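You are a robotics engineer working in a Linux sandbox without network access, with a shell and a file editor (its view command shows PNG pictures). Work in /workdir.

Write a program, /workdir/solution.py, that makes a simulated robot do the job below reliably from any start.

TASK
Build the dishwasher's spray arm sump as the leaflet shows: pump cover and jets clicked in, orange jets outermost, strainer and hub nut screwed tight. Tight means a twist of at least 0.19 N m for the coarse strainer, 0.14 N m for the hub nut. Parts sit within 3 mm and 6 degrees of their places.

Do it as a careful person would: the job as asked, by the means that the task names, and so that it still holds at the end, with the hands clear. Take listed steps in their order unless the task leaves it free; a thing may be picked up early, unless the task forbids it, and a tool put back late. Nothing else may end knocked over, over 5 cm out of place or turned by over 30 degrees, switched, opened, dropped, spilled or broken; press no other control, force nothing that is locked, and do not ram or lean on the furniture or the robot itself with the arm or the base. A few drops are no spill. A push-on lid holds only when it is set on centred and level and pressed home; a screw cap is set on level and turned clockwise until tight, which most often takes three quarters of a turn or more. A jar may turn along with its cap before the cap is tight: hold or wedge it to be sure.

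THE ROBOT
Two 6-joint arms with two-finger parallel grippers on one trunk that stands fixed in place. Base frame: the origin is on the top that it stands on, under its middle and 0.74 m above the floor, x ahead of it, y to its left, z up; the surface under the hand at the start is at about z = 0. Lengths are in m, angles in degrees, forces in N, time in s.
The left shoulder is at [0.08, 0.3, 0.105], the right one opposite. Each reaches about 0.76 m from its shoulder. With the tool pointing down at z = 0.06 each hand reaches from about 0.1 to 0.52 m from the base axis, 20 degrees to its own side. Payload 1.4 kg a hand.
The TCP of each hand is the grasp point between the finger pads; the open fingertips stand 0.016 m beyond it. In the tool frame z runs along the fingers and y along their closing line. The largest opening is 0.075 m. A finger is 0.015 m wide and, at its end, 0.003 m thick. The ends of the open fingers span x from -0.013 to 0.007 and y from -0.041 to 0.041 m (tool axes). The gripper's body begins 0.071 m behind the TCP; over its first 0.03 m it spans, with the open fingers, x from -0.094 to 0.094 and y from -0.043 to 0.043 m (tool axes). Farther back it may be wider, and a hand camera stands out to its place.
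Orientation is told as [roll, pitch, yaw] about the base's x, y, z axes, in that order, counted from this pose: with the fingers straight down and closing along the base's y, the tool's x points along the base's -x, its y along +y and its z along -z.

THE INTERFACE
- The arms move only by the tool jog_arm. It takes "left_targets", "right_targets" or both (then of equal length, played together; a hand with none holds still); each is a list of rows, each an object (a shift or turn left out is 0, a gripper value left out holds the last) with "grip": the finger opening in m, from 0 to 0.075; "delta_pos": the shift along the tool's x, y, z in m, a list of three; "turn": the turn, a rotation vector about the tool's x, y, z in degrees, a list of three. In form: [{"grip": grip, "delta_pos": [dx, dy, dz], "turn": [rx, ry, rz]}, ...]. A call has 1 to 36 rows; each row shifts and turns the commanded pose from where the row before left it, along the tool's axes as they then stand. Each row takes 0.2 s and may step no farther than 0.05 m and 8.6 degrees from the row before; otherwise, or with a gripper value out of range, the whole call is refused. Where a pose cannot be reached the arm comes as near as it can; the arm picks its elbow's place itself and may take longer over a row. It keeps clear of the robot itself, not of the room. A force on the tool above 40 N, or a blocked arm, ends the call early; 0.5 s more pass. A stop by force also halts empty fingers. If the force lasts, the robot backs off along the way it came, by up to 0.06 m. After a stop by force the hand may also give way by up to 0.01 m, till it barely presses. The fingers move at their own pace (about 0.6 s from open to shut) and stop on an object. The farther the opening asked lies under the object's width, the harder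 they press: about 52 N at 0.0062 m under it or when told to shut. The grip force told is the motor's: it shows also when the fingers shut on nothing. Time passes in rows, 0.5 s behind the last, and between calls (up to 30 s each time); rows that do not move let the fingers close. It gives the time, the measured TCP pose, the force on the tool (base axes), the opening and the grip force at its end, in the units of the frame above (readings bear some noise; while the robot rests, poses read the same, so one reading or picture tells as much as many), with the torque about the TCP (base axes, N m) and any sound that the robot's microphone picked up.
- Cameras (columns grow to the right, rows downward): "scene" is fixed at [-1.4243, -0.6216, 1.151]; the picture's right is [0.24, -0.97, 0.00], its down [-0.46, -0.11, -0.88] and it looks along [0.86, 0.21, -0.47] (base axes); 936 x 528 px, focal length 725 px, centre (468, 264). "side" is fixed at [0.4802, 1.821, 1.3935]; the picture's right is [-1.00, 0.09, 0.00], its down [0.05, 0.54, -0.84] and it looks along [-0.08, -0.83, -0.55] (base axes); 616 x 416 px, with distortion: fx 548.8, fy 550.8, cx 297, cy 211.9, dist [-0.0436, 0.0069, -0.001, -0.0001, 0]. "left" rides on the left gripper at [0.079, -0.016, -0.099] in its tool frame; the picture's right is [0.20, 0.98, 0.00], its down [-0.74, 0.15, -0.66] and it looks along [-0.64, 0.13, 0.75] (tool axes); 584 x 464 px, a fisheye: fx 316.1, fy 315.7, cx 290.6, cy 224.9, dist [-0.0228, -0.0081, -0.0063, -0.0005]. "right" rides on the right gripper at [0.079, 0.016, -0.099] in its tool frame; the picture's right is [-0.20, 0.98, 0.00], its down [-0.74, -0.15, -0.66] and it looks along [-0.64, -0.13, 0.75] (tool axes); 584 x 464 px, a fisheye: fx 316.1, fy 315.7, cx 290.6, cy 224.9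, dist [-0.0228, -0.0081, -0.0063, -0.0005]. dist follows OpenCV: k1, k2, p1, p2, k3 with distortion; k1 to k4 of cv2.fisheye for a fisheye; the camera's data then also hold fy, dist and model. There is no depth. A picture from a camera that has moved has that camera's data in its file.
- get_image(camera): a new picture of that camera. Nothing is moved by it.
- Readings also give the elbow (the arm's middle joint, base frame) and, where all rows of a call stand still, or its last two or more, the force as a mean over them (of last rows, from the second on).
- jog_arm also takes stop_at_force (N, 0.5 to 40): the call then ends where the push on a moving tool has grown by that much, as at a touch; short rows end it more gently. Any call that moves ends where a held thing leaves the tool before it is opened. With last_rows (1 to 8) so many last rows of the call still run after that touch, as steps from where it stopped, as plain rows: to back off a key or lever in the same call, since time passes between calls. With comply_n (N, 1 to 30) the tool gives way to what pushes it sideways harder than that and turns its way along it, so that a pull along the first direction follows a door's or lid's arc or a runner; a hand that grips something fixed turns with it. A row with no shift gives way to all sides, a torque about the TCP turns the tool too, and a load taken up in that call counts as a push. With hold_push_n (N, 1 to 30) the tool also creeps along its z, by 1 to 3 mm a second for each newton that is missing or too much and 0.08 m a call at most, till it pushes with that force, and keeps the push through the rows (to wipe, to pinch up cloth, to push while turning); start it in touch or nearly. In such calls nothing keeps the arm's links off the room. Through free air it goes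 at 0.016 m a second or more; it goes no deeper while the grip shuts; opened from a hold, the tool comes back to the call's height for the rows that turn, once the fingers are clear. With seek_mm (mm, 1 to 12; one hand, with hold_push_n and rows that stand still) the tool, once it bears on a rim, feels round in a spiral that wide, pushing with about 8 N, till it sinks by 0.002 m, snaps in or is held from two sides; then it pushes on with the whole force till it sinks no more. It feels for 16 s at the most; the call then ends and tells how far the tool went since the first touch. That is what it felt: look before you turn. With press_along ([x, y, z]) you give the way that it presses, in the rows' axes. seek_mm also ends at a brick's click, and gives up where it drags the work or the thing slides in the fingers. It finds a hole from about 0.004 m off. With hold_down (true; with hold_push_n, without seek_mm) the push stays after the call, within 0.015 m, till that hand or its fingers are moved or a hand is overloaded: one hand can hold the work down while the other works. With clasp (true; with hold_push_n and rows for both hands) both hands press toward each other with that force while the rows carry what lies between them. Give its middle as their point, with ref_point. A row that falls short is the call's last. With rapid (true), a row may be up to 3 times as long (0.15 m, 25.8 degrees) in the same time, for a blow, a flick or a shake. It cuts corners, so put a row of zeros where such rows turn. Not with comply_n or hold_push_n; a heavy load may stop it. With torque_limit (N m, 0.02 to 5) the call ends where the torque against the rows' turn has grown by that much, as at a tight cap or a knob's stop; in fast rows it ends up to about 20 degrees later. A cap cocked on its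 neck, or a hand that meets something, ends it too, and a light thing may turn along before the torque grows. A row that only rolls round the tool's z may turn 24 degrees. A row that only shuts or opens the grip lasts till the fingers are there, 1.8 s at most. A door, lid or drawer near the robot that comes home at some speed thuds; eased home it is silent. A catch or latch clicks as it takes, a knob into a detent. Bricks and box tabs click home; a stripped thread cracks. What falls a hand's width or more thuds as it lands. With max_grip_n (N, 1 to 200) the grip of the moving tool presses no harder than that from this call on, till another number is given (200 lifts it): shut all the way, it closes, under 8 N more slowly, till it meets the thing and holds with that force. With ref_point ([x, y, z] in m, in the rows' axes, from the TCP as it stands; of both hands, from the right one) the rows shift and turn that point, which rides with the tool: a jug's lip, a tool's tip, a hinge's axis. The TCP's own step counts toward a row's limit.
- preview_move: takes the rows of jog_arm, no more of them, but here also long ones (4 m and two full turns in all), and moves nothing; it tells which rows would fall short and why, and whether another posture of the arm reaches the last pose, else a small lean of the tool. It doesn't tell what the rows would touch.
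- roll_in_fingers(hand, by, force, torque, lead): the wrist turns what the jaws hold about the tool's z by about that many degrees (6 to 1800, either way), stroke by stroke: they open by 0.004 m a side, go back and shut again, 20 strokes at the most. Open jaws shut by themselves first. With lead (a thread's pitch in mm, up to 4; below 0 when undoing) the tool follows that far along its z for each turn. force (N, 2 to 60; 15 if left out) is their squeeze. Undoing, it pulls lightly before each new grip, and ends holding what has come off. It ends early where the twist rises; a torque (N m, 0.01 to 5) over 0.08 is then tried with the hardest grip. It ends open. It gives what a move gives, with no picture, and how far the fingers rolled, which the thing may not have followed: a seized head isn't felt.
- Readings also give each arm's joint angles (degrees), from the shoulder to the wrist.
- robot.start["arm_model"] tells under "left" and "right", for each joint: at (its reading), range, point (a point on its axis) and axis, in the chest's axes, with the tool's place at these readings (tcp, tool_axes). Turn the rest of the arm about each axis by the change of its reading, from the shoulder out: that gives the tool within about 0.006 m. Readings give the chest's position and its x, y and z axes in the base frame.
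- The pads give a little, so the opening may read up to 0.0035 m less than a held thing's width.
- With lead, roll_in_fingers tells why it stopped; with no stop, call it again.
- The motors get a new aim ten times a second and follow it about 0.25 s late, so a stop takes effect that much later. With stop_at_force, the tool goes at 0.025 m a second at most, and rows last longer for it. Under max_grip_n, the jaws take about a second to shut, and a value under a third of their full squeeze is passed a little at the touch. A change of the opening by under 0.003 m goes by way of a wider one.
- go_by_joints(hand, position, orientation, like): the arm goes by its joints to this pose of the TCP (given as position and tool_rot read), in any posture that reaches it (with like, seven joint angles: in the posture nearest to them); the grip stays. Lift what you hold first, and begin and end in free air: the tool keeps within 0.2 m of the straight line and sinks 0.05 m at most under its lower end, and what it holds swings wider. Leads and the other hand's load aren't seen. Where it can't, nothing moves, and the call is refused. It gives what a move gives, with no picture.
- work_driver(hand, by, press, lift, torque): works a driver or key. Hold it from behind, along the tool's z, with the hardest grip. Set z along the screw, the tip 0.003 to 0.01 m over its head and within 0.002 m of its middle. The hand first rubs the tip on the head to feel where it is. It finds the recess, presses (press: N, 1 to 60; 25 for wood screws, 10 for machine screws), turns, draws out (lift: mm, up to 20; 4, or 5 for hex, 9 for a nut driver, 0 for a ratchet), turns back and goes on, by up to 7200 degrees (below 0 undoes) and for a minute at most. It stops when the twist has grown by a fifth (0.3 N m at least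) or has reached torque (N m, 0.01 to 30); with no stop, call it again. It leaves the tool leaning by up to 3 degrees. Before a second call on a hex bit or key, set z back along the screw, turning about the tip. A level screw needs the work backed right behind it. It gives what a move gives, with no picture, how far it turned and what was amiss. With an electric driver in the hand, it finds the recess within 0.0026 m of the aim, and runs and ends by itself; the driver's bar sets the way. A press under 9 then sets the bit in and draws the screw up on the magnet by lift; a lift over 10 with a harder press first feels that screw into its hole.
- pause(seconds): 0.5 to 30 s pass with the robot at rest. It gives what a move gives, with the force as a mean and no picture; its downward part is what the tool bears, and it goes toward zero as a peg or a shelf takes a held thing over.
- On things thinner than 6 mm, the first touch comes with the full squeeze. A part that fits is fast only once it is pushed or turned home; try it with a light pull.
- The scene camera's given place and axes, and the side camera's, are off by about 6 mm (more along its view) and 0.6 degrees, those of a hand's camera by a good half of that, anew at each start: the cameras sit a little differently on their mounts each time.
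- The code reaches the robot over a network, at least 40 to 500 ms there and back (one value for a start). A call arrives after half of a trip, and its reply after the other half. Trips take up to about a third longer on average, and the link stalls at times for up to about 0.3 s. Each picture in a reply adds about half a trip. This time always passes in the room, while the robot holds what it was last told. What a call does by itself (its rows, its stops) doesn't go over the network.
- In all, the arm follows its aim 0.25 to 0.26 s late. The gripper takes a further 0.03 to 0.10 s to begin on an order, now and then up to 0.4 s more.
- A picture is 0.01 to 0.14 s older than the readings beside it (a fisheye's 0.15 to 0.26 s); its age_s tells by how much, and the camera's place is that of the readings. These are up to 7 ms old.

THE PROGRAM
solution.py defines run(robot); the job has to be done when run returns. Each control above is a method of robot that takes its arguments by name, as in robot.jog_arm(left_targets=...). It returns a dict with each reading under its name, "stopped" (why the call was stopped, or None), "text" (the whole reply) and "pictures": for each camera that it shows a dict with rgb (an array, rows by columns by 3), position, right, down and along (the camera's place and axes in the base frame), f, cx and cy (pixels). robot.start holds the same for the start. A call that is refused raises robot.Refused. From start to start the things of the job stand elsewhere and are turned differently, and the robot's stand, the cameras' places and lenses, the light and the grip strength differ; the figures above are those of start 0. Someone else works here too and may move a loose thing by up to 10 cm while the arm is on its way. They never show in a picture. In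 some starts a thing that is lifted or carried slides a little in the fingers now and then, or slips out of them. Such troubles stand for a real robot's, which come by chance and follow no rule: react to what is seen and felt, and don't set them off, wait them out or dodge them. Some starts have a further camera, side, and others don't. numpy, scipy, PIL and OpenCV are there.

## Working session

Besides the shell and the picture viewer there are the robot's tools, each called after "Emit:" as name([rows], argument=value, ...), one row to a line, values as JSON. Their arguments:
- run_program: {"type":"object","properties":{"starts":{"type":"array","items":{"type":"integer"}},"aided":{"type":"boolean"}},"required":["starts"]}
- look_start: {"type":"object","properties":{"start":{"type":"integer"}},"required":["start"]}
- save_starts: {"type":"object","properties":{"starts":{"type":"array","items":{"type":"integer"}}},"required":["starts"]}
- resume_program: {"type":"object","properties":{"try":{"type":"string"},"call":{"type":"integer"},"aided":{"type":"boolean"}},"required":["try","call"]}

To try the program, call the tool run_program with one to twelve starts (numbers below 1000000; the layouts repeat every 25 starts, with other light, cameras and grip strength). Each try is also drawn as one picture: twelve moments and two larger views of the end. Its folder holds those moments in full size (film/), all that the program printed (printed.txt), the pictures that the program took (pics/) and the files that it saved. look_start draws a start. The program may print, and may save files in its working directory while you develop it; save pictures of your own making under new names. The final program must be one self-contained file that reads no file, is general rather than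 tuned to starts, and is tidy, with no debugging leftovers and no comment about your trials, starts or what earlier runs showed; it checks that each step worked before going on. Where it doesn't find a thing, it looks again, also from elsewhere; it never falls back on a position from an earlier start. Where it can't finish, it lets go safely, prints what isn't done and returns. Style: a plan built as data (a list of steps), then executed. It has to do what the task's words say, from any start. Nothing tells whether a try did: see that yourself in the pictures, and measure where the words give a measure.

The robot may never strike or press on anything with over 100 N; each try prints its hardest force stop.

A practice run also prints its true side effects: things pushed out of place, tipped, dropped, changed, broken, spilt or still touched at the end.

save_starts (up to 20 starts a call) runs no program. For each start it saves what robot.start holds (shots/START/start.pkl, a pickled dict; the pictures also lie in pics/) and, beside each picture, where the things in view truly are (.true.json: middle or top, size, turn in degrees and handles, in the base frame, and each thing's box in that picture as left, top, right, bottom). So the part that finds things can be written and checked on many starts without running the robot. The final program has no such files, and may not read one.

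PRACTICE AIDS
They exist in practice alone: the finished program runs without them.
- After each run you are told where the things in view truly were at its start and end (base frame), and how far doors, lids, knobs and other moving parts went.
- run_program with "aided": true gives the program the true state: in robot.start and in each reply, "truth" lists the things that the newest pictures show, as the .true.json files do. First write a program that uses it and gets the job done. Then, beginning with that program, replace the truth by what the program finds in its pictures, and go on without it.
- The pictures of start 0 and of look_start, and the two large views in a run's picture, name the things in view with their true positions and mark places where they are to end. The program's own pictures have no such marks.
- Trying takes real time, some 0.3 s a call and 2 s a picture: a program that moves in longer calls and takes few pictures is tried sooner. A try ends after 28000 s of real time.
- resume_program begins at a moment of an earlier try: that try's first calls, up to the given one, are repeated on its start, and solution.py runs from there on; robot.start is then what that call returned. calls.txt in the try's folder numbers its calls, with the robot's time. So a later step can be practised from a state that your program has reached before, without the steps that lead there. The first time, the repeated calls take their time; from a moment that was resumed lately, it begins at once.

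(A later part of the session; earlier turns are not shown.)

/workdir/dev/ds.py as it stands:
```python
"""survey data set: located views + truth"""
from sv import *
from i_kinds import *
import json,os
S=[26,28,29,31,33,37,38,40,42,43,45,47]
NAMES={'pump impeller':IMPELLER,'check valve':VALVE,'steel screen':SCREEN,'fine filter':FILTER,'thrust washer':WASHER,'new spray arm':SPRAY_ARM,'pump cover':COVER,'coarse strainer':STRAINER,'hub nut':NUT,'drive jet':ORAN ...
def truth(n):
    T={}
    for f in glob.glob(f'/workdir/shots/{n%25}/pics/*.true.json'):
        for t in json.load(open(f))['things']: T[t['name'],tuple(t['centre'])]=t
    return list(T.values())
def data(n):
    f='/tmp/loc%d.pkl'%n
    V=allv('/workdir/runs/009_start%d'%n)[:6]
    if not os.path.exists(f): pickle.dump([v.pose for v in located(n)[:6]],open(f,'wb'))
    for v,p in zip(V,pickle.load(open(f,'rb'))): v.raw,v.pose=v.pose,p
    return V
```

```bash
cd /workdir && cat dev/findtest.py dev/plantest.py; cat dev/fake.py; cat /tmp/sm.py; cat dev/vw.py
```

```text
from ds import *
from j_finding import *
import j_finding,time,sys
import devlog
L=[]
j_finding.say=lambda *a:L.append(' '.join(devlog.fmt(x) for x in a))
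body=Shape().tube(60,0,400).tube(57,0,145,(60,300)).tube(57,0,145,(60,-300))
for n in ([int(x) for x in sys.argv[1].split(',')] if len(sys.argv)>1 else S):
    V=data(n);T=truth(n);t0=time.time()
    solids=[(TUB.shape,J),(JIG.shape,J),(BEHIND.shape,J),(body,np.eye(4))]
    floor=np.minimum(Room(solids[:2]).height(GRID),BOARD*MM)
    out=[];floor[(Room(solids[2:]).height(GRID)>0)|(np.linalg.norm(GRID-(.06,-.3,0),axis=-1)>.66)]=-.001
    for kind in [SCREEN,SPRAY_ARM,CUP,BOTTLE,FILTER,COVER,STRAINER,IMPELLER,VALVE,NUT,WASHER,*[BLUE_JET]*4,*[ORANGE_JET]*2]:
        allowed=Group([s for i,s in enumerate(solids) if i not in(1,2,3)]).pieces();L.clear()
        p=find(V,kind,floor,allowed,[(Group(solids[:2]+solids[3:]),np.eye(4))])
        if p is None: out.append('%s NONE'%kind.name)
        else:
          c=carry(p,kind.middle);solids.append((kind.shape,p))
          ts=[t for t in T if NAMES.get(t['name']) is kind] or [dict(centre=(.253,-.61,.043) if kind is CUP else (.338,-.613,.058),tilt=0)]
          t=min(ts,key=lambda t:np.linalg.norm(t['centre']-c));e=np.linalg.norm(t['centre']-c)*1000;tl=angle_between(p[:3,2],Z)
          if e>4.5 or abs(tl-t['tilt'])>8: out.append('%s e%.0f tilt %.0f/%d'%(L[-1],e,tl,t['tilt']))
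        if len(sys.argv)>2 and sys.argv[2] in kind.name: print('\n'.join(L))
    print(n,'%.0fs'%(time.time()-t0),' | '.join(out),flush=True)
"""offline planning test on true layouts"""
from ds import *
from fake import Fake
import n_job,m_choosing,devlog,time,os
from n_job import *
os.chdir('/tmp');L=[]
m_choosing.say=lambda *a:L.append(' '.join(devlog.fmt(x) for x in a))
for n in [int(x) for x in sys.argv[1].split(',')]:
    job=Job(Fake(0));b=job.bench;V=data(n)
    for t in b.things[1:]: t.pose=J
    b.located=True;b.find_loose(V)
    for step in PLAN[:9]:
        ts=[t for t in b.loose() if t.kind is step.kind]
        if not ts: ts=[Thing(SCREEN,frame((.373,.195,.027),about(2,180)))];b.things+=ts
        t=ts[0];o=[];t0=time.time()
        for k in range(4):
            L.clear()
            if job.planner.best_grasp(t,step):
                if o: print(n,t.kind.name,o,'then',L,'%.1fs'%(time.time()-t0))
                break
            L.clear()
            try: h,pose,(pinch,tool)=job.planner.best_lay(t,step)
            except Trouble as e: print(n,t.kind.name,o,e,t.middle.round(3),t.pose[:3,2].round(2));break
            o.append('axis %s '%t.pose[:3,2].round(2)+L[-1]+' w%.0f pick z %s put z %s'%(pinch.width*1000,(t.pose@tool)[:3,2].round(2),(pose@tool)[:3,2].round(2)))
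            tilt=angle_between(pose[:3,2],Z);st=0 if tilt<46 else min(t.kind.tilts,key=lambda r:abs(r-90))
            t.pose=t.kind.resting(carry(pose,t.kind.middle)*[1,1,0]+Z*carry(pose,t.kind.corners)[:,2].min(),spin(unit(swing(Z,pose[:3,2]))*(st-tilt))@pose[:3,:3])
        else: print(n,t.kind.name,'FAIL',o)
        t.pose=job.planner.seats(step)[0];t.placed=True
"""kinematic stand-in, only to catch crashes before a real run"""
from fit import *
from e_chain import *
class Fake:
    class Refused(Exception): pass
    def __init__(s,n):
        s.start=pickle.load(open(f'/workdir/shots/{n}/start.pkl','rb'));s.T={h:tool_reading(s.start,h) for h in('left','right')}
        s.M={h:inverse(s.T[h])@camera_pose(s.start['pictures'][h]) for h in s.T};s.w=dict(left=.075,right=.075);s.t=0
    def reply(s):
        r=dict(stopped=None,text='',time=s.t)
        for h,T in s.T.items():
            r.update({h+'_position':T[:3,3],h+'_tool_rot':Rotation.from_matrix(T[:3,:3]@FINGERS_DOWN).as_euler('xyz',degrees=True),h+'_gripper_width':s.w[h],h+'_grip_force':0,h+'_contact_force':[0,0,0],h+'_wrist_torque':[0,0,0]})
        return r
    def jog_arm(s,**k):
        for h in s.T:
            rows=k.get(h+'_targets',[]);assert len(rows)<=36
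            for r in rows:
                d,t=r.get('delta_pos',[0,0,0]),r.get('turn',[0,0,0]);assert np.linalg.norm(d)<=.05 and np.linalg.norm(t)<=8.6,r
                s.T[h]=s.T[h]@frame(d,spin(t));s.w[h]=r.get('grip',s.w[h]);s.t+=.2
        s.t+=.5;return s.reply()
    def get_image(s,camera):
        p=dict(s.start['pictures'][camera]);C=s.T[camera]@s.M[camera];p.update(position=C[:3,3],right=C[:3,0],down=C[:3,1],along=C[:3,2]);return dict(pictures={camera:p})
from fake import Fake
import os;os.chdir('/tmp/fk_start0')
import t5,n_job
n_job.Job.ATTEMPTS=1
t5.run(Fake(0))
"""vw.py run n n n ... : draws the believed things on logged views"""
from fit import *
from i_kinds import *
import i_kinds
from mont import mont
KINDS={k.name:k for k in vars(i_kinds).values() if isinstance(k,Kind)}
def R(s): return glob.glob('/workdir/runs/%s*'%s)[0]
def things(v): return [Thing(KINDS[n],p,pl) if n in KINDS else None for n,p,pl in v.d['things']]
def show(v,s=1.3,plain=False,box=None,gamma=.8):
    T=things(v);h=v.d['held']
    sol=[t.solid for i,t in enumerate(T) if t and i!=h]
    im=draw(v,[] if plain else [(Group(sol),np.eye(4))],s,gamma=gamma)
    if h is not None and not plain:
        f=v.free.copy();v.free[:]=True;cover_up(v,[carry(v.d['tool'],p) for p in gripper_pieces(round(v.d['opening']/MM))])
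        e=v.visible(*T[h].solid,[(Group(sol),np.eye(4))]);v.free=f
        if len(e.point):
            for p in v.project(carry(T[h].pose,e.point)): cv2.circle(im,tuple(int(round(((q+.5)*s-.5)*16)) for q in p),16,(255,0,255),-1,cv2.LINE_AA,4)
    if box: im=im[int(box[1]*s):int(box[3]*s),int(box[0]*s):int(box[2]*s)]
    return np.ascontiguousarray(im)
if __name__=='__main__':
    r=R(sys.argv[1]);a=sys.argv[2:];plain='p' in a;zoom='z' in a;ns=[int(x) for x in a if x.isdigit()]
    mont([show(lv(r,n),2.4 if zoom else 1.15,plain,(170,70,420,290) if zoom else None) for n in ns],3 if zoom and len(ns)>4 else 2,labels=ns)
```

```bash
cd /workdir && sed -n 3031,3373p runs/015_start88/dev.txt | sed -E 's/hardest press[^|]*(\| stops so far: [0-9]+)?//' | grep -vE "^  miss|spot |  tilt |confirm " | sed -e 's/ resid \[[^]]*\]//' -e 's/ T\[[^]]*\]//' -e 's/\.0\([] ]\)/\1/g' -e 's/  */ /g' | cut -c1-190 | sed -n 130,300p
```

```text
 look 1616 0.61 32 moved [-0.1 0.1 -0.1] [-0 0 0] 
 sight blue jet 0.10 1 by [-0.5 -0.2 -0.5] [-0 0 -0] at [466.5 -108.5 133.2] TRUE [471 -117 79] tilt 90 yaw -99 err [-4.1 8.8 54.7]
 c1617 r t2463 [480.2 -93.3 252.6] w29.7 g0 F [6.7 4 6.5] lag [-0.1 -0.4 -1.2 0 0.4 -0.4] 
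 look 1618 0.56 31 moved [-0.5 -1.5 -0.7] [-0.2 0.3 -0.2] 
 sight blue jet 0.00 0 by [0 0 0] [0 0 0] at [466.9 -108.2 133.7] TRUE [471 -117 79] tilt 90 yaw -99 err [-4.1 8.8 54.7]
TROUBLE the blue jet does not sit in its place
===== click blue jet 1
 c1619 r t2466 [337.8 -147.8 246.9] w29.7 g0 F [3.2 0.6 3.2] lag [-0.8 -0.7 1.2 -0.2 1.4 -0.5] 
 look 1620 0.57 157 moved [1 -0.4 -0] [0 0 -0.2] 
 look 1621 0.56 155 moved [0.1 0.1 0.1] [0.1 0 -0.1] 
 c1622 r t2470 [338.2 -148.7 244.2] w29.7 g0 F [0 1.8 2.5] lag [-0.3 0.9 0.7 1.2 0.5 0.8] 
 look 1623 0.72 180 moved [0.3 -0.1 0.2] [0 0 -0.1] 
 c1624 r t2472 [262.7 -58.1 241.8] w29.7 g0 F [-3.3 -1.9 -4.4] lag [0.5 0.8 -0.9 0.9 0.4 0.5] 
 look 1625 0.75 169 moved [0.6 0.2 -0.2] [-0.1 0.1 -0.2] 
 c1626 r t2474 [153.5 0.4 243.5] w29.7 g0 F [0.8 -0.2 -2.5] lag [0.1 -0.5 -1.1 1.1 0.6 0.9] 
 look 1627 0.71 112 moved [-0.2 0.6 1.6] [0.4 -0.1 -0] 
 c1628 r t2478 [372.3 -263.2 247.9] w29.7 g0 F [3.2 0.3 2.9] lag [-0.3 -0.7 1.6 -0.5 0 -0.5] 
 look 1629 0.73 158 moved [0.1 -0.8 0.3] [0.1 0.1 -0.2] 
 c1630 r t2480 [362.1 -384.3 240.9] w29.7 g0 F [3.1 -2.3 3.4] lag [-0.2 -1.1 0.8 -1 -0.4 -0.9] 
 look 1631 0.55 117 moved [-0.3 -2.4 -1.8] [-0.1 0.2 -0.1] 
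 c1632 r t2482 [309.9 -489.5 242.6] w29.7 g0 F [1.5 -4.1 4.4] lag [-0.5 -1 0.8 -0.8 1.2 -0.5] 
 look 1633 0.56 76 moved [-0.2 -0.4 -0.7] [0.1 0.1 -0.1] 
 c1634 r t2485 [221.3 -570.8 242.8] w29.7 g0 F [1.6 -5.3 3.4] lag [-0.4 -1.1 0.8 -0.6 0.9 0.9] 
 look 1635 0.85 49 moved [-0.2 0.4 -0.5] [0.2 0 -0.1] 
 c1636 r t2487 [108.6 -611.6 244.3] w29.7 g0 F [0 -4.4 3.1] lag [-0.5 -1.1 1.1 0.7 1 0.7] 
 look 1637 1.00 42 moved [-0.6 -0 -0.3] [-0 0.1 0] 
 find blue jet []
 c1638 r t2494 [-57.7 -659.7 241.6] w29.7 g0 F [-2 5.7 -4.5] lag [0.8 0.7 -1.1 0.3 -1.5 1] 
 look 1639 0.97 52 moved [1.1 0.3 -0.3] [0.1 -0.2 0.1] 
 c1640 r t2497 [88.3 -680.3 245.4] w29.7 g0 F [-2.3 3.1 -2.2] lag [0.1 1.4 -1.5 -0.2 -0.8 -0.1] 
 look 1641 0.89 147 moved [0.3 0.5 -0.5] [0.1 0 0] 
 c1642 r t2499 [231.5 -644.1 245.5] w29.7 g0 F [-4.6 4.1 -5.5] lag [0 0.6 -0.5 0.5 0.6 -0.5] 
 look 1643 0.87 189 moved [0.4 1.1 -0.8] [0.2 0.1 0] 
 c1644 r t2501 [344.7 -555.2 244] w29.7 g0 F [-4.2 1.2 -2.4] lag [0.3 0.9 -1.3 -0.4 1 0.4] 
 look 1645 0.77 232 moved [0.1 0.8 -0.7] [0.1 0 0.1] 
 c1646 r t2503 [420.1 -428.3 242.8] w29.7 g0 F [-3.8 -0.8 -2.3] lag [-0 1 -1.5 -0.5 0.9 0.9] 
 look 1647 0.71 239 moved [0.1 -0.2 -0.9] [0.2 0.1 -0.1] 
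 c1648 r t2506 [443 -285 246.4] w29.7 g0 F [-0.1 -0.5 -2.4] lag [0.2 -0.7 -0.9 -0.4 0.8 0.8] 
 look 1649 0.68 232 moved [-0.1 0.1 0.5] [0 -0 0] 
 c1650 r t2508 [409.4 -143 247.7] w29.7 g0 F [2.8 2.8 2.8] lag [0.2 -0.9 0.6 -0.6 0.9 0.5] 
 look 1651 0.67 146 moved [-0.4 0.5 -0.1] [0 0.1 0] 
 c1652 r t2510 [326 -25.5 247.7] w29.7 g0 F [1.1 1.3 2.3] lag [0.3 -1 1.1 -0.9 1 0.8] 
 look 1653 0.68 178 moved [0.3 -1.3 0.7] [0.1 0.1 -0.1] 
 find blue jet []
 find blue jet [75 51 465.3 -115.5 79.6 95.7]
 TRUE [471 -117 79] tilt 90 yaw -99 err [-5.7 1.5 0.6]
 option 15.40 244 110 56.96 54.86
grasp blue jet width 15.40 tool z [34.9 -20.3 -91.5] joints [-9.8 -11.7 119.1 50.2 -8.1 -18.6]
 c1654 r t2519 [304.6 -348.9 139.4] w29.7 g0 F [4.2 0.5 2.9] lag [-0.3 -1.3 1.6 -1.7 1.6 -0.8] 
 look 1655 0.73 229 moved [-0.7 1.2 1.1] [0.2 -0.2 0.2] 
 sight blue jet 0.99 18 by [0.1 0.2 -0] [0 -0 -0] at [319.9 -355.7 33.1] TRUE [323 -355 33] tilt 0 yaw -90 err [-3.2 -1 0.1]
 c1656 r t2521 [307.1 -348.4 68.6] w29.7 g0 F [0.6 0.8 2.6] lag [-0.4 0.5 0.9 -1 0.9 -0.7] 
 look 1657 0.65 169 moved [-0.7 0.8 0.2] [0.1 0.1 0.1] 
 sight blue jet 0.97 25 by [-0.1 0.2 0.2] [0 -0 -0] at [319.7 -355.6 33.3] TRUE [323 -355 33] tilt 0 yaw -90 err [-3.1 -0.7 0.1]
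 c1658 r t2524 [315.1 -351.4 53.4] w29.7 g0 F [0.5 1.9 2.9] lag [-0.4 1 1 -0.6 0.8 0.9] 
 look 1659 0.63 158 moved [0 -0 -0.1] [-0 0.1 0] 
 sight blue jet 0.94 21 by [-0.3 0.1 -0.1] [0 -0 -0] at [319.4 -355.5 33.2] TRUE [323 -355 33] tilt 0 yaw -90 err [-3.3 -0.6 0.3]
 c1660 r t2526 [315.4 -353.1 49.8] w29.7 g0 F [0.7 0.8 3.1] lag [-0.2 1.1 0.9 -0.6 0.9 0.7] 
 c1661 r t2528 [315.3 -353.8 48.7] w14.5 g34 F [0.4 1.2 3.6] lag [-0.1 0.9 0.9 -0.7 0.6 0.3] {'max_grip_n': 40} 
 c1662 r t2529 [315.1 -353.9 61.4] w14.5 g34 F [-0.8 0.2 -2.8] lag [-0.1 -0.4 -1.5 1.4 0.6 0.3] 
 hold 0.46 11 0.70 15 centre [-0.3 0 11.3] turn [-0 -0 0]
 look 1663 0.56 83 moved [-0.1 0.6 0.3] [-0 0 0.1] TRUE [322 -355 46] tilt 0 yaw -90 err [-3.3 -0.8 0.1]
seat 52.92 joints [16.9 31.5 45.7 79.2 -6.1 -13.9]
 c1664 r t2534 [503.7 -176.6 189.1] w14.5 g34 F [-8.7 -2.8 -5.6] lag [0.1 1.9 -1.7 1.1 0.9 1] 
 hold 0.47 11 0.66 14 centre [-0.3 -0 11.3] turn [-0 -0 0]
 look 1665 0.83 96 moved [-1.2 0 -0.4] [0 0.3 -0.1] TRUE [512 -178 175] tilt 2 yaw -58 err [-4.2 1.8 -1]
 sight spray arm 0.62 44 by [0.3 0.8 -0] [-0 -0 -0.3] at [458.2 -160 122.7] TRUE [462 -161 124] tilt 0 yaw 166 err [-4.1 0.3 -1.3]
 seat off [-0.9 -3.9 40.2] [0.3 -0.6 -0.5]
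 c1666 r t2536 [504.5 -176.3 166.1] w14.5 g33 F [9 1.8 4.3] lag [0.6 -1.3 0.5 -0.7 -0.2 0.3] 
 c1667 r t2538 [504.3 -172.1 160.8] w14.5 g33 F [10 2 5.1] lag [0.3 -1.8 1.4 -1.2 -0.8 0.5] 
 c1668 r t2539 [504.2 -171.8 165.2] w14.5 g34 F [9.8 1.8 4.9] lag [0.2 -0.8 0.5 -0.3 -0.7 0.6] 
 c1669 r t2540 [504.3 -171.9 165.1] w14.5 g34 F [7.6 2.2 3.9] lag [0.2 -1.2 1 -0.3 -0.7 0.7] 
 c1670 r t2541 [501.9 -172.8 160.1] w14.5 g34 F [2.1 -0.6 -0.5] lag [0.2 -1 -0.1 -0.1 -0.6 0.5] 
 c1671 r t2543 [503.5 -172.5 160.8] w14.5 g33 F [3.6 0.8 0.1] lag [0.2 -1.6 1 -1 -0.6 0.7] 
 hold 0.45 11 0.67 14 centre [-0.3 0 11.2] turn [-0 -0 0]
 look 1672 0.81 92 moved [-0.1 0.1 0] [0 0 0] TRUE [512 -174 146] tilt 1 yaw -57 err [-3.5 1.9 -0.5]
 sight spray arm 0.59 33 by [-0.1 -0 0.2] [0 0 0] at [458.1 -160 122.9] TRUE [462 -161 124] tilt 0 yaw 166 err [-3.8 1 -1.3]
 seat off [-0.2 -0 11.5] [-0.7 0.1 1]
 c1673 r t2545 [505.3 -171.6 156.9] w14.5 g34 F [9.6 3.3 4.6] lag [0.2 -1.2 2.2 -1.3 -0.6 0.6] 
 probe got 7.91
 c1674 r t2547 [505.4 -171.4 157] w14.5 g34 F [1 -1.2 -1.4] lag [0 -0.1 0.2 -0.1 -0.1 0.1] 
 hold 0.74 12 0.74 12 centre [-0.3 -0 11.2] turn [0 -0 -0]
 look 1675 0.81 87 moved [0.1 0 0.3] [0 -0.1 0] TRUE [514 -173 142] tilt 2 yaw -57 err [-3.9 1.6 -0.3]
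 sight spray arm 0.52 26 by [-0.2 0 0] [0 0 0] at [457.9 -160 122.9] TRUE [462 -161 124] tilt 0 yaw 166 err [-3.9 1 -1.1]
 seat off [1.8 0.7 7.7] [-0.5 -0.7 1]
 c1676 r t2551 [504.4 -171.9 147.8] w14.5 g34 F [5 1 8.7] lag [0 4.2 -9.4 7.6 0 0.2] {'hold_push_n': 15, 'seek_mm': 3} the right tool went since the first touch: [-0.0001, -0.0001, -0.0023] 
 sought -0.97
 down -0.97
 c1677 r t2553 [504.5 -171.9 148.1] w14.5 g34 F [-0.7 -0.4 2] lag [0 -0 0.1 -0.1 -0 -0] 
 hold 0.93 4 0 0 centre [-0.2 0 11.3] turn [-0 -0 0]
 look 1678 0.76 78 moved [-0.2 0 0.5] [0 -0 0] TRUE [513 -173 135] tilt 1 yaw -56 err [-3.3 1.5 -1.3]
 sight spray arm 0.58 30 by [-0.5 0.9 0.1] [0 0.1 -0.3] at [457.4 -159 123] TRUE [463 -161 124] tilt 1 yaw 166 err [-5.1 1 -1.1]
 seat off [2.4 0.1 -0.3] [0.2 -3.3 1.3]
 c1679 r t2554 [504.2 -171.9 149] w14.5 g34 F [0.2 -0.2 2.4] lag [-0.1 -0 0.1 -0.1 0.1 0.1] 
 c1680 r t2555 [504.2 -171.8 149] w29.5 g0 F [0.5 0.5 1.1] lag [-0 -0 0.1 -0.1 0.1 0] {'max_grip_n': 200} 
 c1681 r t2557 [492.1 -174.2 166.3] w29.5 g0 F [-0.7 -0.7 -3.5] lag [0.4 -1.6 -1.3 1.1 -0.7 -0.6] 
 look 1682 0.80 109 moved [-0.4 0.3 -0.7] [-0 0.1 -0] 
 sight blue jet 0.96 21 by [0.4 0.3 1.1] [-0 -0 -0] at [508.3 -171.2 135.1] TRUE [513 -173 135] tilt 0 yaw -56 err [-5.1 1.5 -1]
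 SEATED [0.4 0.3 1.1]
===== align spray arm 0
 look 1683 0.81 111 moved [-0.1 0 -0] [-0 0 -0] 
 sight spray arm 0.66 58 by [0.5 -0.2 -0.5] [-0 -0 0.6] at [458.1 -159.3 123.1] TRUE [462 -161 124] tilt 0 yaw 167 err [-4.4 2 -0.4]
 align -76.17
grasp blue jet width 15.40 tool z [15.9 74.8 -64.4] joints [3 30.5 53.2 79.2 47.6 67.5]
 c1684 r t2563 [500.1 -199.3 167.3] w29.5 g0 F [9.2 -1.3 3.4] lag [-0.6 -2 2.1 -2.4 1 0.4] 
 look 1685 0.65 97 moved [-0.3 -1.9 -2.5] [-0.1 0.4 -0.2] 
 sight blue jet 0.95 17 by [-1 -2.1 -1.1] [-0 0 -0] at [508.1 -172.9 134.2] TRUE [513 -173 135] tilt 0 yaw -56 err [-3.9 2.2 0.3]
 c1686 r t2565 [504.8 -199.7 162.5] w29.5 g0 F [7.5 -1.4 2.4] lag [0.3 -0.4 0.5 -0.3 0.8 0.6] 
 c1687 r t2567 [504.7 -199 158.1] w29.5 g0 F [8 -2.8 3.5] lag [0.7 -0.3 0.5 -0.3 0.7 -0.4] 
 c1688 r t2568 [502.6 -193.8 162.2] w29.5 g0 F [7.2 -1.9 2.7] lag [-0 -0.8 1 -1 0.6 -0.6] 
 c1689 r t2570 [502.1 -193.5 162.4] w29.5 g0 F [8.5 -0.9 3.3] lag [-0.2 -1 1.3 -1.2 0.6 -0.5] 
 c1690 r t2571 [502.9 -193.7 157.9] w29.5 g0 F [9.6 -1.9 2.9] lag [-0.5 -0.9 0.3 -0.2 0.7 -0.4] 
 c1691 r t2573 [506.8 -190.6 153.9] w29.5 g0 F [9.2 -2.6 3.5] lag [0.6 -1 1.3 -1.2 -1 -0.9] 
 look 1692 0.64 107 moved [0.4 -0.9 -0.1] [-0 -0 -0.1] 
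 sight blue jet 0.91 16 by [-0.2 0.2 -0.5] [-0 0 0] at [508 -172.8 133.7] TRUE [513 -173 135] tilt 0 yaw -56 err [-4.9 0.1 -0.8]
 c1693 r t2576 [504.7 -182.3 148.5] w29.5 g0 F [7.4 -1.3 3.1] lag [0.2 -0.8 0.4 -0.6 -0.9 -0.3] 
 c1694 r t2577 [504.6 -181.7 147.9] w29.5 g0 F [4.8 -1.8 0.6] lag [0.4 -0.8 0.9 -1.1 -1.2 -0.9] 
 c1695 r t2579 [506.1 -181.7 147.3] w14.6 g34 F [7.1 -1.9 2.2] lag [0.2 -0.6 0.6 -0.1 -0.2 -0.3] {'max_grip_n': 40} 
 c1696 r t2583 [446.9 -212 149.7] w14.6 g34 F [5.8 1 -0.1] lag [0.1 -0.9 0.6 0.9 0 -1.8] 
 c1697 r t2585 [446.5 -211.6 149.6] w14.5 g33 F [4.5 0.2 0.3] lag [0 -0.8 0.6 0.9 0.2 -0.9] 
 c1698 r t2586 [446.6 -211.8 149.7] w14.5 g34 F [1.9 -1.5 0.1] lag [-0 -0 0 -0 0.1 -0.1] 
 c1699 r t2587 [446.6 -211.8 149.7] w29.9 g0 F [2.6 -0.4 0.4] lag [-0 -0 0 -0 0.1 -0.1] {'max_grip_n': 200} 
 c1700 r t2589 [427.7 -210.9 175.7] w29.9 g0 F [5.6 -0.3 1.1] lag [0 -0.5 0.7 1.9 -0.1 -0.8] 
 look 1701 0.69 150 moved [-0.6 1.1 0.2] [-0 0 0.2] 
 sight spray arm 0.73 178 by [0.3 -0.1 0.2] [0 0.1 -0.1] at [457.9 -159.2 123.8] TRUE [462 -161 124] tilt 0 yaw 89 err [-4.4 2 -0.4]
 align 0.58
===== click blue jet 0
 option 15.40 268 136 57.41 55.82
grasp blue jet width 15.40 tool z [8 -27.6 -95.8] joints [-35.8 -7.4 113.9 60.1 -10.2 -38.1]
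 c1702 r t2593 [255.5 -438.6 139.1] w29.9 g0 F [-0.4 0.5 -3.5] lag [-0.4 -0.7 -1 0.3 1.1 -0.7] 
 look 1703 0.75 93 moved [0.5 0.6 0.4] [0 -0.2 0.1] 
 sight blue jet 0.97 27 by [-0.3 -0.8 -0] [-0.2 0 0] at [262.1 -452.6 33.7] TRUE [265 -451 33] tilt 0 yaw -90 err [-2.6 -0.8 0.7]
 c1704 r t2596 [261.4 -442.2 73.9] w29.9 g0 F [0.8 1.6 2.4] lag [-0.7 0 1.7 -1.5 0.9 0.8] 
 look 1705 0.74 86 moved [0.2 0.1 0.1] [0 -0.1 0.1] 
 sight blue jet 0.93 26 by [0 0.2 -0] [-0.1 0.2 0] at [262.1 -452.4 33.7] TRUE [265 -451 33] tilt 0 yaw -90 err [-2.9 -1.6 0.7]
 c1706 r t2598 [260 -443.4 66.7] w29.9 g0 F [3.2 0.3 2] lag [-0.3 1.1 0.4 -0.3 0.7 0.8] 
 c1707 r t2600 [260.5 -448.3 56.5] w29.9 g0 F [2.2 1.1 2.9] lag [-0.1 1.3 1 -1 0.5 0.2] 
 look 1708 0.68 75 moved [0.4 -0.4 0.2] [-0.1 -0.1 -0] 
 sight blue jet 0.94 26 by [-0.1 0 0.1] [-0.1 0 0] at [262 -452.3 33.8] TRUE [265 -451 33] tilt 0 yaw -90 err [-2.9 -1.4 0.7]
 c1709 r t2602 [261.4 -449 52.7] w29.9 g0 F [-0.1 -0.2 2.8] lag [-0.3 1.6 0.7 -0.7 0.5 0.7] 
 c1710 r t2603 [260.8 -449.1 50.7] w29.9 g0 F [-0.6 1 1.7] lag [-0.2 1 0.7 -0.8 0.4 0.4] 
 c1711 r t2605 [260.7 -449.2 50.4] w14.6 g34 F [0.1 1.1 2.9] lag [-0.2 1.1 0.7 -0.8 0.5 0.4] {'max_grip_n': 40} 
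 c1712 r t2606 [259.9 -448.8 63.1] w14.6 g34 F [-0.1 0.5 -4.1] lag [-0.3 -0.6 -1.2 1.1 0.5 0.5] 
 SLID
 hold 0.68 16 0.68 16 centre [-0.7 0 12] turn [0 0 0]
 look 1713 0.71 38 moved [0.2 0.2 0.2] [0 -0.1 0] TRUE [263 -451 46] tilt 0 yaw -90 err [-2 -2 0.7]
TROUBLE the blue jet cannot be set in as it is held
===== click blue jet 1
```

```bash
cd /workdir && for s in 83 88 97; do echo == $s; grep "TW stroke" runs/015_start$s/dev.txt | awk '{printf "%s/%s/%s/%s  ", $3,$5,$7,$9} END{print ""}' | cut -c1-1500; done; cat dev/tw
```

```text
== 83
-90.00/-0.09/75.47/52.13  -135.00/-0.11/93.51/51.54  -75.00/0.02/1.83/51.47  -90.00/-0.14/52.99/51.14  -120.00/-0.11/102.50/49.36  -60.00/-0.22/15.86/47.62  -75.00/0.13/1.04/144.46  -120.00/0.10/0.86/144.06  -120.00/0.00/118.53/143.21  -120.00/-0.09/117.14/144.00  -120.00/-0.09/117.35/143.74  -120.00/-0.12/117.86/143.04  -120.00/-0.09/117.98/142.61  -120.00/-0.10/116.54/142.50  -120.00/-0.10/117.37/143.44  -120.00/-0.09/117.01/142.47  -120.00/-0.07/118.46/142.40  -120.00/-0.08/118.33/142.22  -120.00/-0.10/117.74/142.27  -120.00/-0.08/118.10/142.09  -120.00/-0.11/118.20/141.87  -120.00/-0.09/118.09/141.40  -120.00/-0.05/116.75/141.53  -120.00/-0.10/118.06/141.37  -120.00/-0.12/117.62/140.70  -120.00/-0.13/117.56/141.37  -120.00/-0.10/117.86/140.59  -120.00/-0.13/118.39/140.48  -120.00/-0.12/118.17/140.00  -120.00/-0.10/118.23/139.40  -120.00/-0.06/118.17/139.79  -120.00/-0.06/117.93/140.04  -120.00/-0.06/117.93/139.91  -120.00/-0.08/118.02/139.80  -120.00/-0.11/117.83/139.49  -120.00/-0.11/117.98/138.60  -120.00/-0.10/117.83/138.84  -120.00/-0.13/37.40/137.96  -120.00/0.14/1.22/136.82  -120.00/-0.09/116.79/137.59  -120.00/-0.12/109.64/137.65  -120.00/-0.06/115.96/137.81  -120.00/-0.09/40.86/136.90  -120.00/-0.04/117.07/137.58  -120.00/-0.05/115.82/136.77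  -120.00/-0.08/117.85/136.61  -120.00/0.15/2.13/135.07  -120.00/0.12/2.39/134.09  -120.00/-0.10/115.40/134.97  -120.00/0.09/1.23/133.33  -120.00/-0.20/3.88/133.58  -120.00/-0.29/117.83/133.79  
== 88
-75.00/-0.12/29.02/52.00  -75.00/-0.10/5.13/51.08  -75.00/-0.12/38.56/51.02  -105.00/-0.10/97.67/49.36  -75.00/0.09/2.35/48.77  -90.00/-0.10/79.95/48.49  -105.00/0.13/0.78/145.47  -120.00/-0.13/116.89/144.67  -120.00/-0.13/118.05/143.88  -120.00/0.10/1.20/143.45  -120.00/-0.12/116.58/143.82  -120.00/-0.07/116.00/143.29  -120.00/0.14/0.92/141.61  -120.00/-0.06/0.84/141.37  -120.00/-0.10/117.92/141.01  -120.00/-0.11/117.71/141.22  -120.00/-0.08/115.03/141.23  -120.00/-0.11/115.77/141.01  -120.00/-0.08/117.79/140.52  -120.00/-0.09/115.47/140.71  -120.00/-0.12/112.28/140.15  -120.00/-0.07/116.00/140.34  -120.00/-0.07/0.93/139.62  -120.00/-0.09/115.76/139.22  -120.00/-0.11/117.20/139.28  -120.00/-0.11/116.32/139.05  -120.00/-0.05/0.35/138.02  -120.00/-0.09/117.38/138.50  -120.00/-0.08/0.30/137.11  -120.00/-0.13/117.76/137.04  -120.00/0.13/0.85/135.69  -120.00/0.01/0.55/136.96  -120.00/0.13/0.82/134.32  -120.00/-0.08/12.14/133.98  -120.00/-0.11/115.60/134.65  -120.00/-0.04/1.12/133.62  -120.00/0.25/0.58/132.54  -120.00/-0.28/117.21/132.44  
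== 97
-105.00/-0.13/39.33/51.07  -105.00/-0.12/44.89/51.73  -105.00/0.11/0.96/48.32  -90.00/-0.16/38.84/48.54  -105.00/-0.07/103.94/47.74  -75.00/-0.05/0.93/144.55  -120.00/-0.12/116.40/143.84  -120.00/-0.07/117.04/143.02  -120.00/-0.10/115.89/143.18  -120.00/-0.13/117.48/142.86  -120.00/-0.13/116.94/142.81  -120.00/-0.09/116.03/142.49  -120.00/-0.09/117.35/141.95  -120.00/-0.09/117.57/142.44  -120.00/-0.10/116.46/142.01  -120.00/-0.10/117.44/141.69  -120.00/-0.12/117.74/141.69  -120.00/-0.07/118.52/141.47  -120.00/-0.08/117.97/141.45  -120.00/-0.07/117.12/141.62  -120.00/-0.10/117.01/141.48  -120.00/-0.08/117.71/140.99  -120.00/0.14/1.17/140.86  -120.00/-0.09/117.02/140.23  -120.00/-0.07/117.18/140.41  -120.00/-0.07/115.76/139.96  -120.00/0.11/0.74/139.15  -120.00/-0.08/118.16/138.89  -120.00/-0.08/117.87/138.49  -120.00/-0.09/118.28/138.94  -120.00/-0.11/116.63/138.46  -120.00/-0.09/117.53/138.46  -120.00/-0.08/116.96/138.07  -120.00/0.12/0.53/137.85  -120.00/-0.09/117.32/137.49  -120.00/-0.07/118.37/137.59  -120.00/0.11/2.31/138.07  -120.00/-0.10/117.47/136.44  -120.00/-0.12/117.30/136.14  -120.00/-0.09/118.09/135.77  -120.00/-0.06/116.68/135.53  -120.00/-0.10/115.76/135.55  -120.00/-0.12/118.04/135.05  -120.00/-0.07/113.70/135.01  -120.00/-0.11/115.59/135.02  -120.00/-0.08/116.02/134.83  -120.00/-0.03/118.52/135.63  -120.00/-0.10/116.74/135.38  -120.00/0.15/0.85/134.63  -120.00/0.12/1.43/133.18  -120.00/-0.09/116.69/132.96  -120.00/-0.06/117.29/132.79  -120.00/-0.08/117.24/132.
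#!/bin/bash
# tw run pattern-from pattern-to nlast
grep -E "=====|TW|AFTER|TROUBLE|heard" /workdir/runs/$1*/dev.txt | awk -v a="$2" -v b="$3" '$0~a{on=1} $0~b{on=0} on' | sed 's/.*heard/heard/' | cut -c1-100 | awk '/TW cmd/{printf "%.0f/%.0f/%s/%s ", $3,$5,$7,$9; next} {print}' | tail -$4 | cut -c1-${W:-700}
```

```bash
cd /workdir && awk '/===== screw coarse strainer 4/,/===== insert thrust washer 0/' runs/015_start88/dev.txt | grep -E "TW|torque_limit|AFTER" | sed -E 's/hardest press[^|]*(\| stops so far: [0-9]+)?//' | cut -c1-260 | awk '/TW cmd/{printf "%s>%s:%s ", $3,$5,$7; n=1; next} {if(n)print ""; n=0; print}' | cut -c1-700
```

```text
    c346 r t546 [406.1 -85.5 99.7] w54.4 g34 F [1.4 3.4 0.8] T[0.17 -0.04 -0.12] lag [5.9 17.3 -27.5 46.4 -24.2 -43.6] {'torque_limit': 0.1}  | stopped in row 14 (right hand): the torque grew by the amount asked; the commanded pose is now the measured one
  TW stroke -75.00 Tz -0.12 left 29.02 z 52.00
89.72>89.92:-0.12 88.57>90.05:0.06 87.41>89.89:0.18 86.26>88.57:0.21 85.11>87.87:0.20 83.95>86.23:0.20 82.80>85.34:0.25 81.65>83.80:0.20 80.49>83.00:0.25 79.34>82.13:0.23 78.18>80.66:0.20 77.03>79.88:0.23 75.88>78.41:0.22 74.72>77.34:0.23 73.57>75.97:0.24 72.41>74.91:0.28 71.26>73.93:0.26 70.11>72.38:0.26 68.95>71.22:0.23 67.80>70.34:0.23 66.65>69.28:0.21 65.49>68.31:0.27 64.34>66.87:0.23 63.18>65.90:0.24 62.03>64.55:0.21 60.88>63.40:0.24 59.72>61.95:0.25 
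  AFTER -75.00 [416.3 -84.3 81.8]
    c389 r t607 [410.8 -82.0 113.8] w41.3 g36 F [4.5 4.8 5.1] T[0.19 -0.03 -0.10] lag [0.1 3.4 -3.9 5.9 -0.3 -6.8] {'torque_limit': 0.1}  | stopped in row 20 (right hand): the torque grew by the amount asked; the commanded pose is now the measured one
  TW stroke -75.00 Tz -0.10 left 5.13 z 51.08
50.48>50.76:-0.10 49.36>50.83:0.00 48.25>50.55:0.13 47.14>49.15:0.09 46.02>47.73:0.16 44.91>47.45:0.03 43.80>45.65:0.09 42.69>45.51:0.08 41.57>44.57:0.05 40.46>43.30:0.11 39.35>41.45:0.09 
  AFTER -150.00 [413.8 -85.0 81.2]
    c412 r t641 [412.0 -85.8 113.7] w11.3 g36 F [2.1 -0.3 0.8] T[0.17 -0.02 -0.12] lag [1.9 8.9 -12.2 18.0 -11.5 -41.8] {'torque_limit': 0.1}  | stopped in row 12 (right hand): the torque grew by the amount asked; the commanded pose is now the measured one
  TW stroke -75.00 Tz -0.12 left 38.56 z 51.02
92.80>93.85:-0.12 91.65>93.95:-0.01 90.50>93.52:0.13 89.34>92.70:0.15 88.19>91.45:0.14 87.03>90.07:0.13 85.88>88.98:0.16 84.73>87.75:0.10 83.57>86.56:0.15 82.42>85.76:0.13 81.26>84.48:0.16 80.11>83.29:0.13 78.96>82.50:0.10 77.80>80.73:0.10 76.65>79.78:0.17 75.50>78.73:0.13 74.34>77.23:0.10 73.19>76.43:0.10 72.03>75.15:0.13 70.88>73.58:0.06 69.73>72.82:0.13 68.57>71.72:0.11 67.42>70.72:0.15 66.26>69.08:0.10 65.11>68.38:0.13 63.96>67.24:0.10 62.80>65.66:0.14 
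  AFTER -225.00 [414.1 -85.0 80.6]
    c455 r t699 [413.5 -87.7 115.3] w41.1 g30 F [0.1 0.3 0.2] T[-0.06 0.23 -0.10] lag [4.3 8.2 -11.4 17.6 -30.5 -99.4] {'torque_limit': 0.1}  | stopped in row 4 (right hand): the torque grew by the amount asked; the commanded pose is now the measured one
  TW stroke -105.00 Tz -0.10 left 97.67 z 49.36
149.69>149.72:-0.14 148.53>149.72:0.05 147.38>148.97:0.09 146.22>147.82:0.10 145.07>146.96:0.12 143.92>145.47:0.10 142.76>144.32:0.16 141.61>143.25:0.11 140.46>142.18:0.13 139.30>141.07:0.14 138.15>139.76:0.13 136.99>138.72:0.10 135.84>137.61:0.12 134.69>136.37:0.11 133.53>135.26:0.08 132.38>134.06:0.08 131.22>133.06:0.10 130.07>131.55:0.12 128.92>130.45:0.10 127.76>129.38:0.12 126.61>128.18:0.12 125.46>127.22:0.13 124.30>125.71:0.10 123.15>124.51:0.12 121.99>123.46:0.13 120.84>122.25:0.09 119.69>121.09:0.16 
  AFTER -330.00 [415.2 -85.2 78.9]
    c494 r t752 [409.0 -82.8 111.4] w41.2 g36 F [-2.9 -2.9 0.0] T[-0.55 0.48 0.09] lag [0.1 2.1 -1.7 2.4 -0.2 -3.0] {'torque_limit': 0.1} 
  TW stroke -75.00 Tz 0.09 left 2.35 z 48.77
  AFTER -405.00 [414.7 -85.7 79.1]
    c510 r t777 [407.7 -89.6 112.0] w11.1 g34 F [0.8 -0.6 0.7] T[0.13 0.15 -0.10] lag [8.9 25.5 -36.9 48.5 -34.9 -89.7] {'torque_limit': 0.1}  | stopped in row 5 (right hand): the torque grew by the amount asked; the commanded pose is now the measured one
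  TW stroke -90.00 Tz -0.10 left 79.95 z 48.49
122.19>122.26:-0.08 121.04>122.24:0.10 119.88>122.04:0.25 118.73>121.04:0.26 117.58>119.94:0.31 116.42>119.05:0.32 115.27>117.60:0.33 114.11>116.60:0.33 112.96>115.70:0.36 111.81>114.51:0.40 110.65>113.45:0.41 109.50>112.46:0.41 108.34>110.98:0.44 
```

```bash
cd /workdir && for s in 75 76 83 88 97; do echo == $s; awk '/=====/{h=$0} /SLID/{print h; print prev; getline; print; getline; print} /^  hold/{prev=$0}' runs/015_start$s/dev.txt | sed -e 's/ resid \[[^]]*\]//' -e 's/moved \[[^]]*\] \[[^]]*\]//' | cut -c1-130 | paste - - - - | sed 's/  */ /g'; done; grep -h "left the fingers" runs/01*/dev.txt | cut -c1-200 | sort | uniq -c | head
```

```text
== 75
===== insert steel screen 0	 hold 0.51 29 0.57 32 centre [-0.3 0.1 8.1] turn [-0.1 -0.0 0.0]	 hold 0.83 215 0.83 215 centre [-2.6 0.2 9.6] turn [0.0 0.0 0.0]	 look 162 0.68 10 TRUE [367.0 191.0 47.0] tilt 2 yaw 0.0 err [24.0 -5.0 -0.9]
===== insert steel screen 0	 hold 0.81 205 0.81 205 centre [-2.1 -0.0 9.2] turn [0.1 -0.1 0.2]	 hold 0.81 183 0.81 183 centre [-2.0 0.1 8.6] turn [0.0 0.0 0.0]	 look 189 0.58 171 TRUE [434.0 -157.0 86.0] tilt 4 yaw -90.0 err [2.0 -10.3 -2.1]
===== insert fine filter 0	 hold 0.64 104 0.65 106 centre [-1.4 -0.2 10.0] turn [0.1 0.1 -0.0]	 hold 0.57 67 0.57 67 centre [-1.0 -0.1 9.2] turn [0.0 0.0 0.0]	 look 247 0.60 157 TRUE [421.0 -85.0 58.0] tilt 1 yaw -89.0 err [7.4 -9.5 -2.6]
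===== screw coarse strainer 0	 hold 0.59 69 0.53 63 centre [-1.5 0.4 9.6] turn [-0.3 -0.4 -0.0]	 hold 0.58 48 0.58 48 centre [1.4 0.7 6.5] turn [0.0 0.0 0.0]	 look 287 0.56 167 TRUE [421.0 -86.0 85.0] tilt 1 yaw 159.0 err [6.8 -7.4 1.8]
== 76
===== insert steel screen 0	 hold 0.76 197 0.79 204 centre [-1.1 -0.0 10.0] turn [-0.6 -0.0 -0.2]	 hold 0.74 194 0.74 194 centre [-2.1 0.1 11.5] turn [0.0 0.0 0.0]	 look 140 0.72 389 TRUE [425.0 -155.0 175.0] tilt 2 yaw -89.0 err [-0.4 -4.0 -1.1]
===== insert fine filter 0	 hold 0.67 107 0.69 112 centre [-3.9 0.1 10.5] turn [0.2 0.5 -0.0]	 hold 0.64 78 0.64 78 centre [-3.1 0.1 9.5] turn [0.0 0.0 0.0]	 look 192 0.58 160 TRUE [421.0 -86.0 62.0] tilt 1 yaw -75.0 err [1.0 -4.1 -1.4]
===== insert fine filter 0	 hold 0.67 107 0.68 110 centre [-3.7 0.1 10.2] turn [0.0 -0.4 -0.0]	 hold 0.66 77 0.66 77 centre [-3.0 0.1 9.3] turn [0.0 0.0 0.0]	 look 206 0.58 156 TRUE [421.0 -86.0 59.0] tilt 2 yaw -74.0 err [0.6 -3.9 -1.7]
== 83
===== click pump cover 0	 hold 0.76 29 0.79 31 centre [0.3 -0.1 10.5] turn [-0.1 -0.1 0.0]	 hold 0.70 67 0.70 67 centre [-0.8 -0.2 9.4] turn [0.0 0.0 0.0]	 look 135 0.66 146 TRUE [398.0 -380.0 39.0] tilt 1 yaw -98.0 err [-7.9 -9.3 -0.4]
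===== insert thrust washer 0	 hold 0.57 28 0.60 28 centre [0.8 -0.1 12.3] turn [0.0 0.0 -0.0]	 hold 0.53 39 0.53 39 centre [1.1 0.1 13.1] turn [0.0 0.0 0.0]	 look 536 0.64 220 TRUE [460.0 -161.0 164.0] tilt 1 yaw -78.0 err [2.0 -10.6 -0.5]
===== click blue jet 0	 hold 0.92 33 0.93 32 centre [-1.1 -0.3 12.8] turn [0.1 0.2 -0.0]	 hold 0.69 16 0.69 16 centre [-1.1 -0.0 11.9] turn [0.0 0.0 0.0]	 look 2040 0.58 150 TRUE [323.0 -451.0 48.0] tilt 0 yaw -89.0 err [-10.0 -3.7 0.1]
== 88
===== insert steel screen 0	 hold 0.76 65 0.76 66 centre [-0.4 -0.3 9.2] turn [-0.0 0.4 0.0]	 hold 0.84 220 0.84 220 centre [-1.5 -0.0 9.8] turn [0.0 0.0 0.0]	 look 129 0.66 7 TRUE [370.0 192.0 47.0] tilt 2 yaw 0.0 err [-11.3 3.2 -1.2]
===== click blue jet 0	 hold 0.44 10 0.68 14 centre [-1.2 0.1 11.2] turn [-0.0 0.0 0.0]	 hold 0.70 14 0.70 14 centre [-1.9 0.0 12.4] turn [0.0 0.0 0.0]	 look 1557 0.85 91 TRUE [468.0 -109.0 151.0] tilt 0 yaw -86.0 err [-3.3 0.7 -1.5]
===== click blue jet 0	 hold 0.93 4 0 0 centre [-0.2 0.0 11.3] turn [-0.0 -0.0 0.0]	 hold 0.68 16 0.68 16 centre [-0.7 0.0 12.0] turn [0.0 0.0 0.0]	 look 1713 0.71 38 TRUE [263.0 -451.0 46.0] tilt 0 yaw -90.0 err [-2.0 -2.0 0.7]
== 97
===== screw coarse strainer 0	 hold 0.54 66 0.64 77 centre [-0.9 -0.3 8.5] turn [0.4 0.7 -0.1]	 hold 0.61 70 0.61 70 centre [-3.1 -0.2 11.2] turn [0.0 0.0 0.0]	 look 215 0.85 34 TRUE [461.0 -467.0 63.0] tilt 1 yaw -123.0 err [-4.3 -2.0 1.3]
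===== insert thrust washer 0	 hold 0.61 42 0.62 43 centre [0.8 0.1 15.0] turn [0.1 -0.1 -0.0]	 hold 0.60 26 0.60 26 centre [-0.3 0.2 15.2] turn [0.0 0.0 0.0]	 look 442 0.66 181 TRUE [463.0 -160.0 116.0] tilt 5 yaw -72.0 err [-4.2 -2.2 -1.7]
===== click blue jet 0	 hold 0.86 31 0.89 32 centre [3.5 -0.2 11.1] turn [0.0 0.1 -0.0]	 hold 0.71 16 0.71 16 centre [-0.6 -0.1 12.8] turn [0.0 0.0 0.0]	 look 2204 0.47 19 TRUE [262.0 -449.0 46.0] tilt 0 yaw -90.0 err [-4.8 -4.1 -1.2]
      1 TROUBLE the coarse strainer has left the fingers
```

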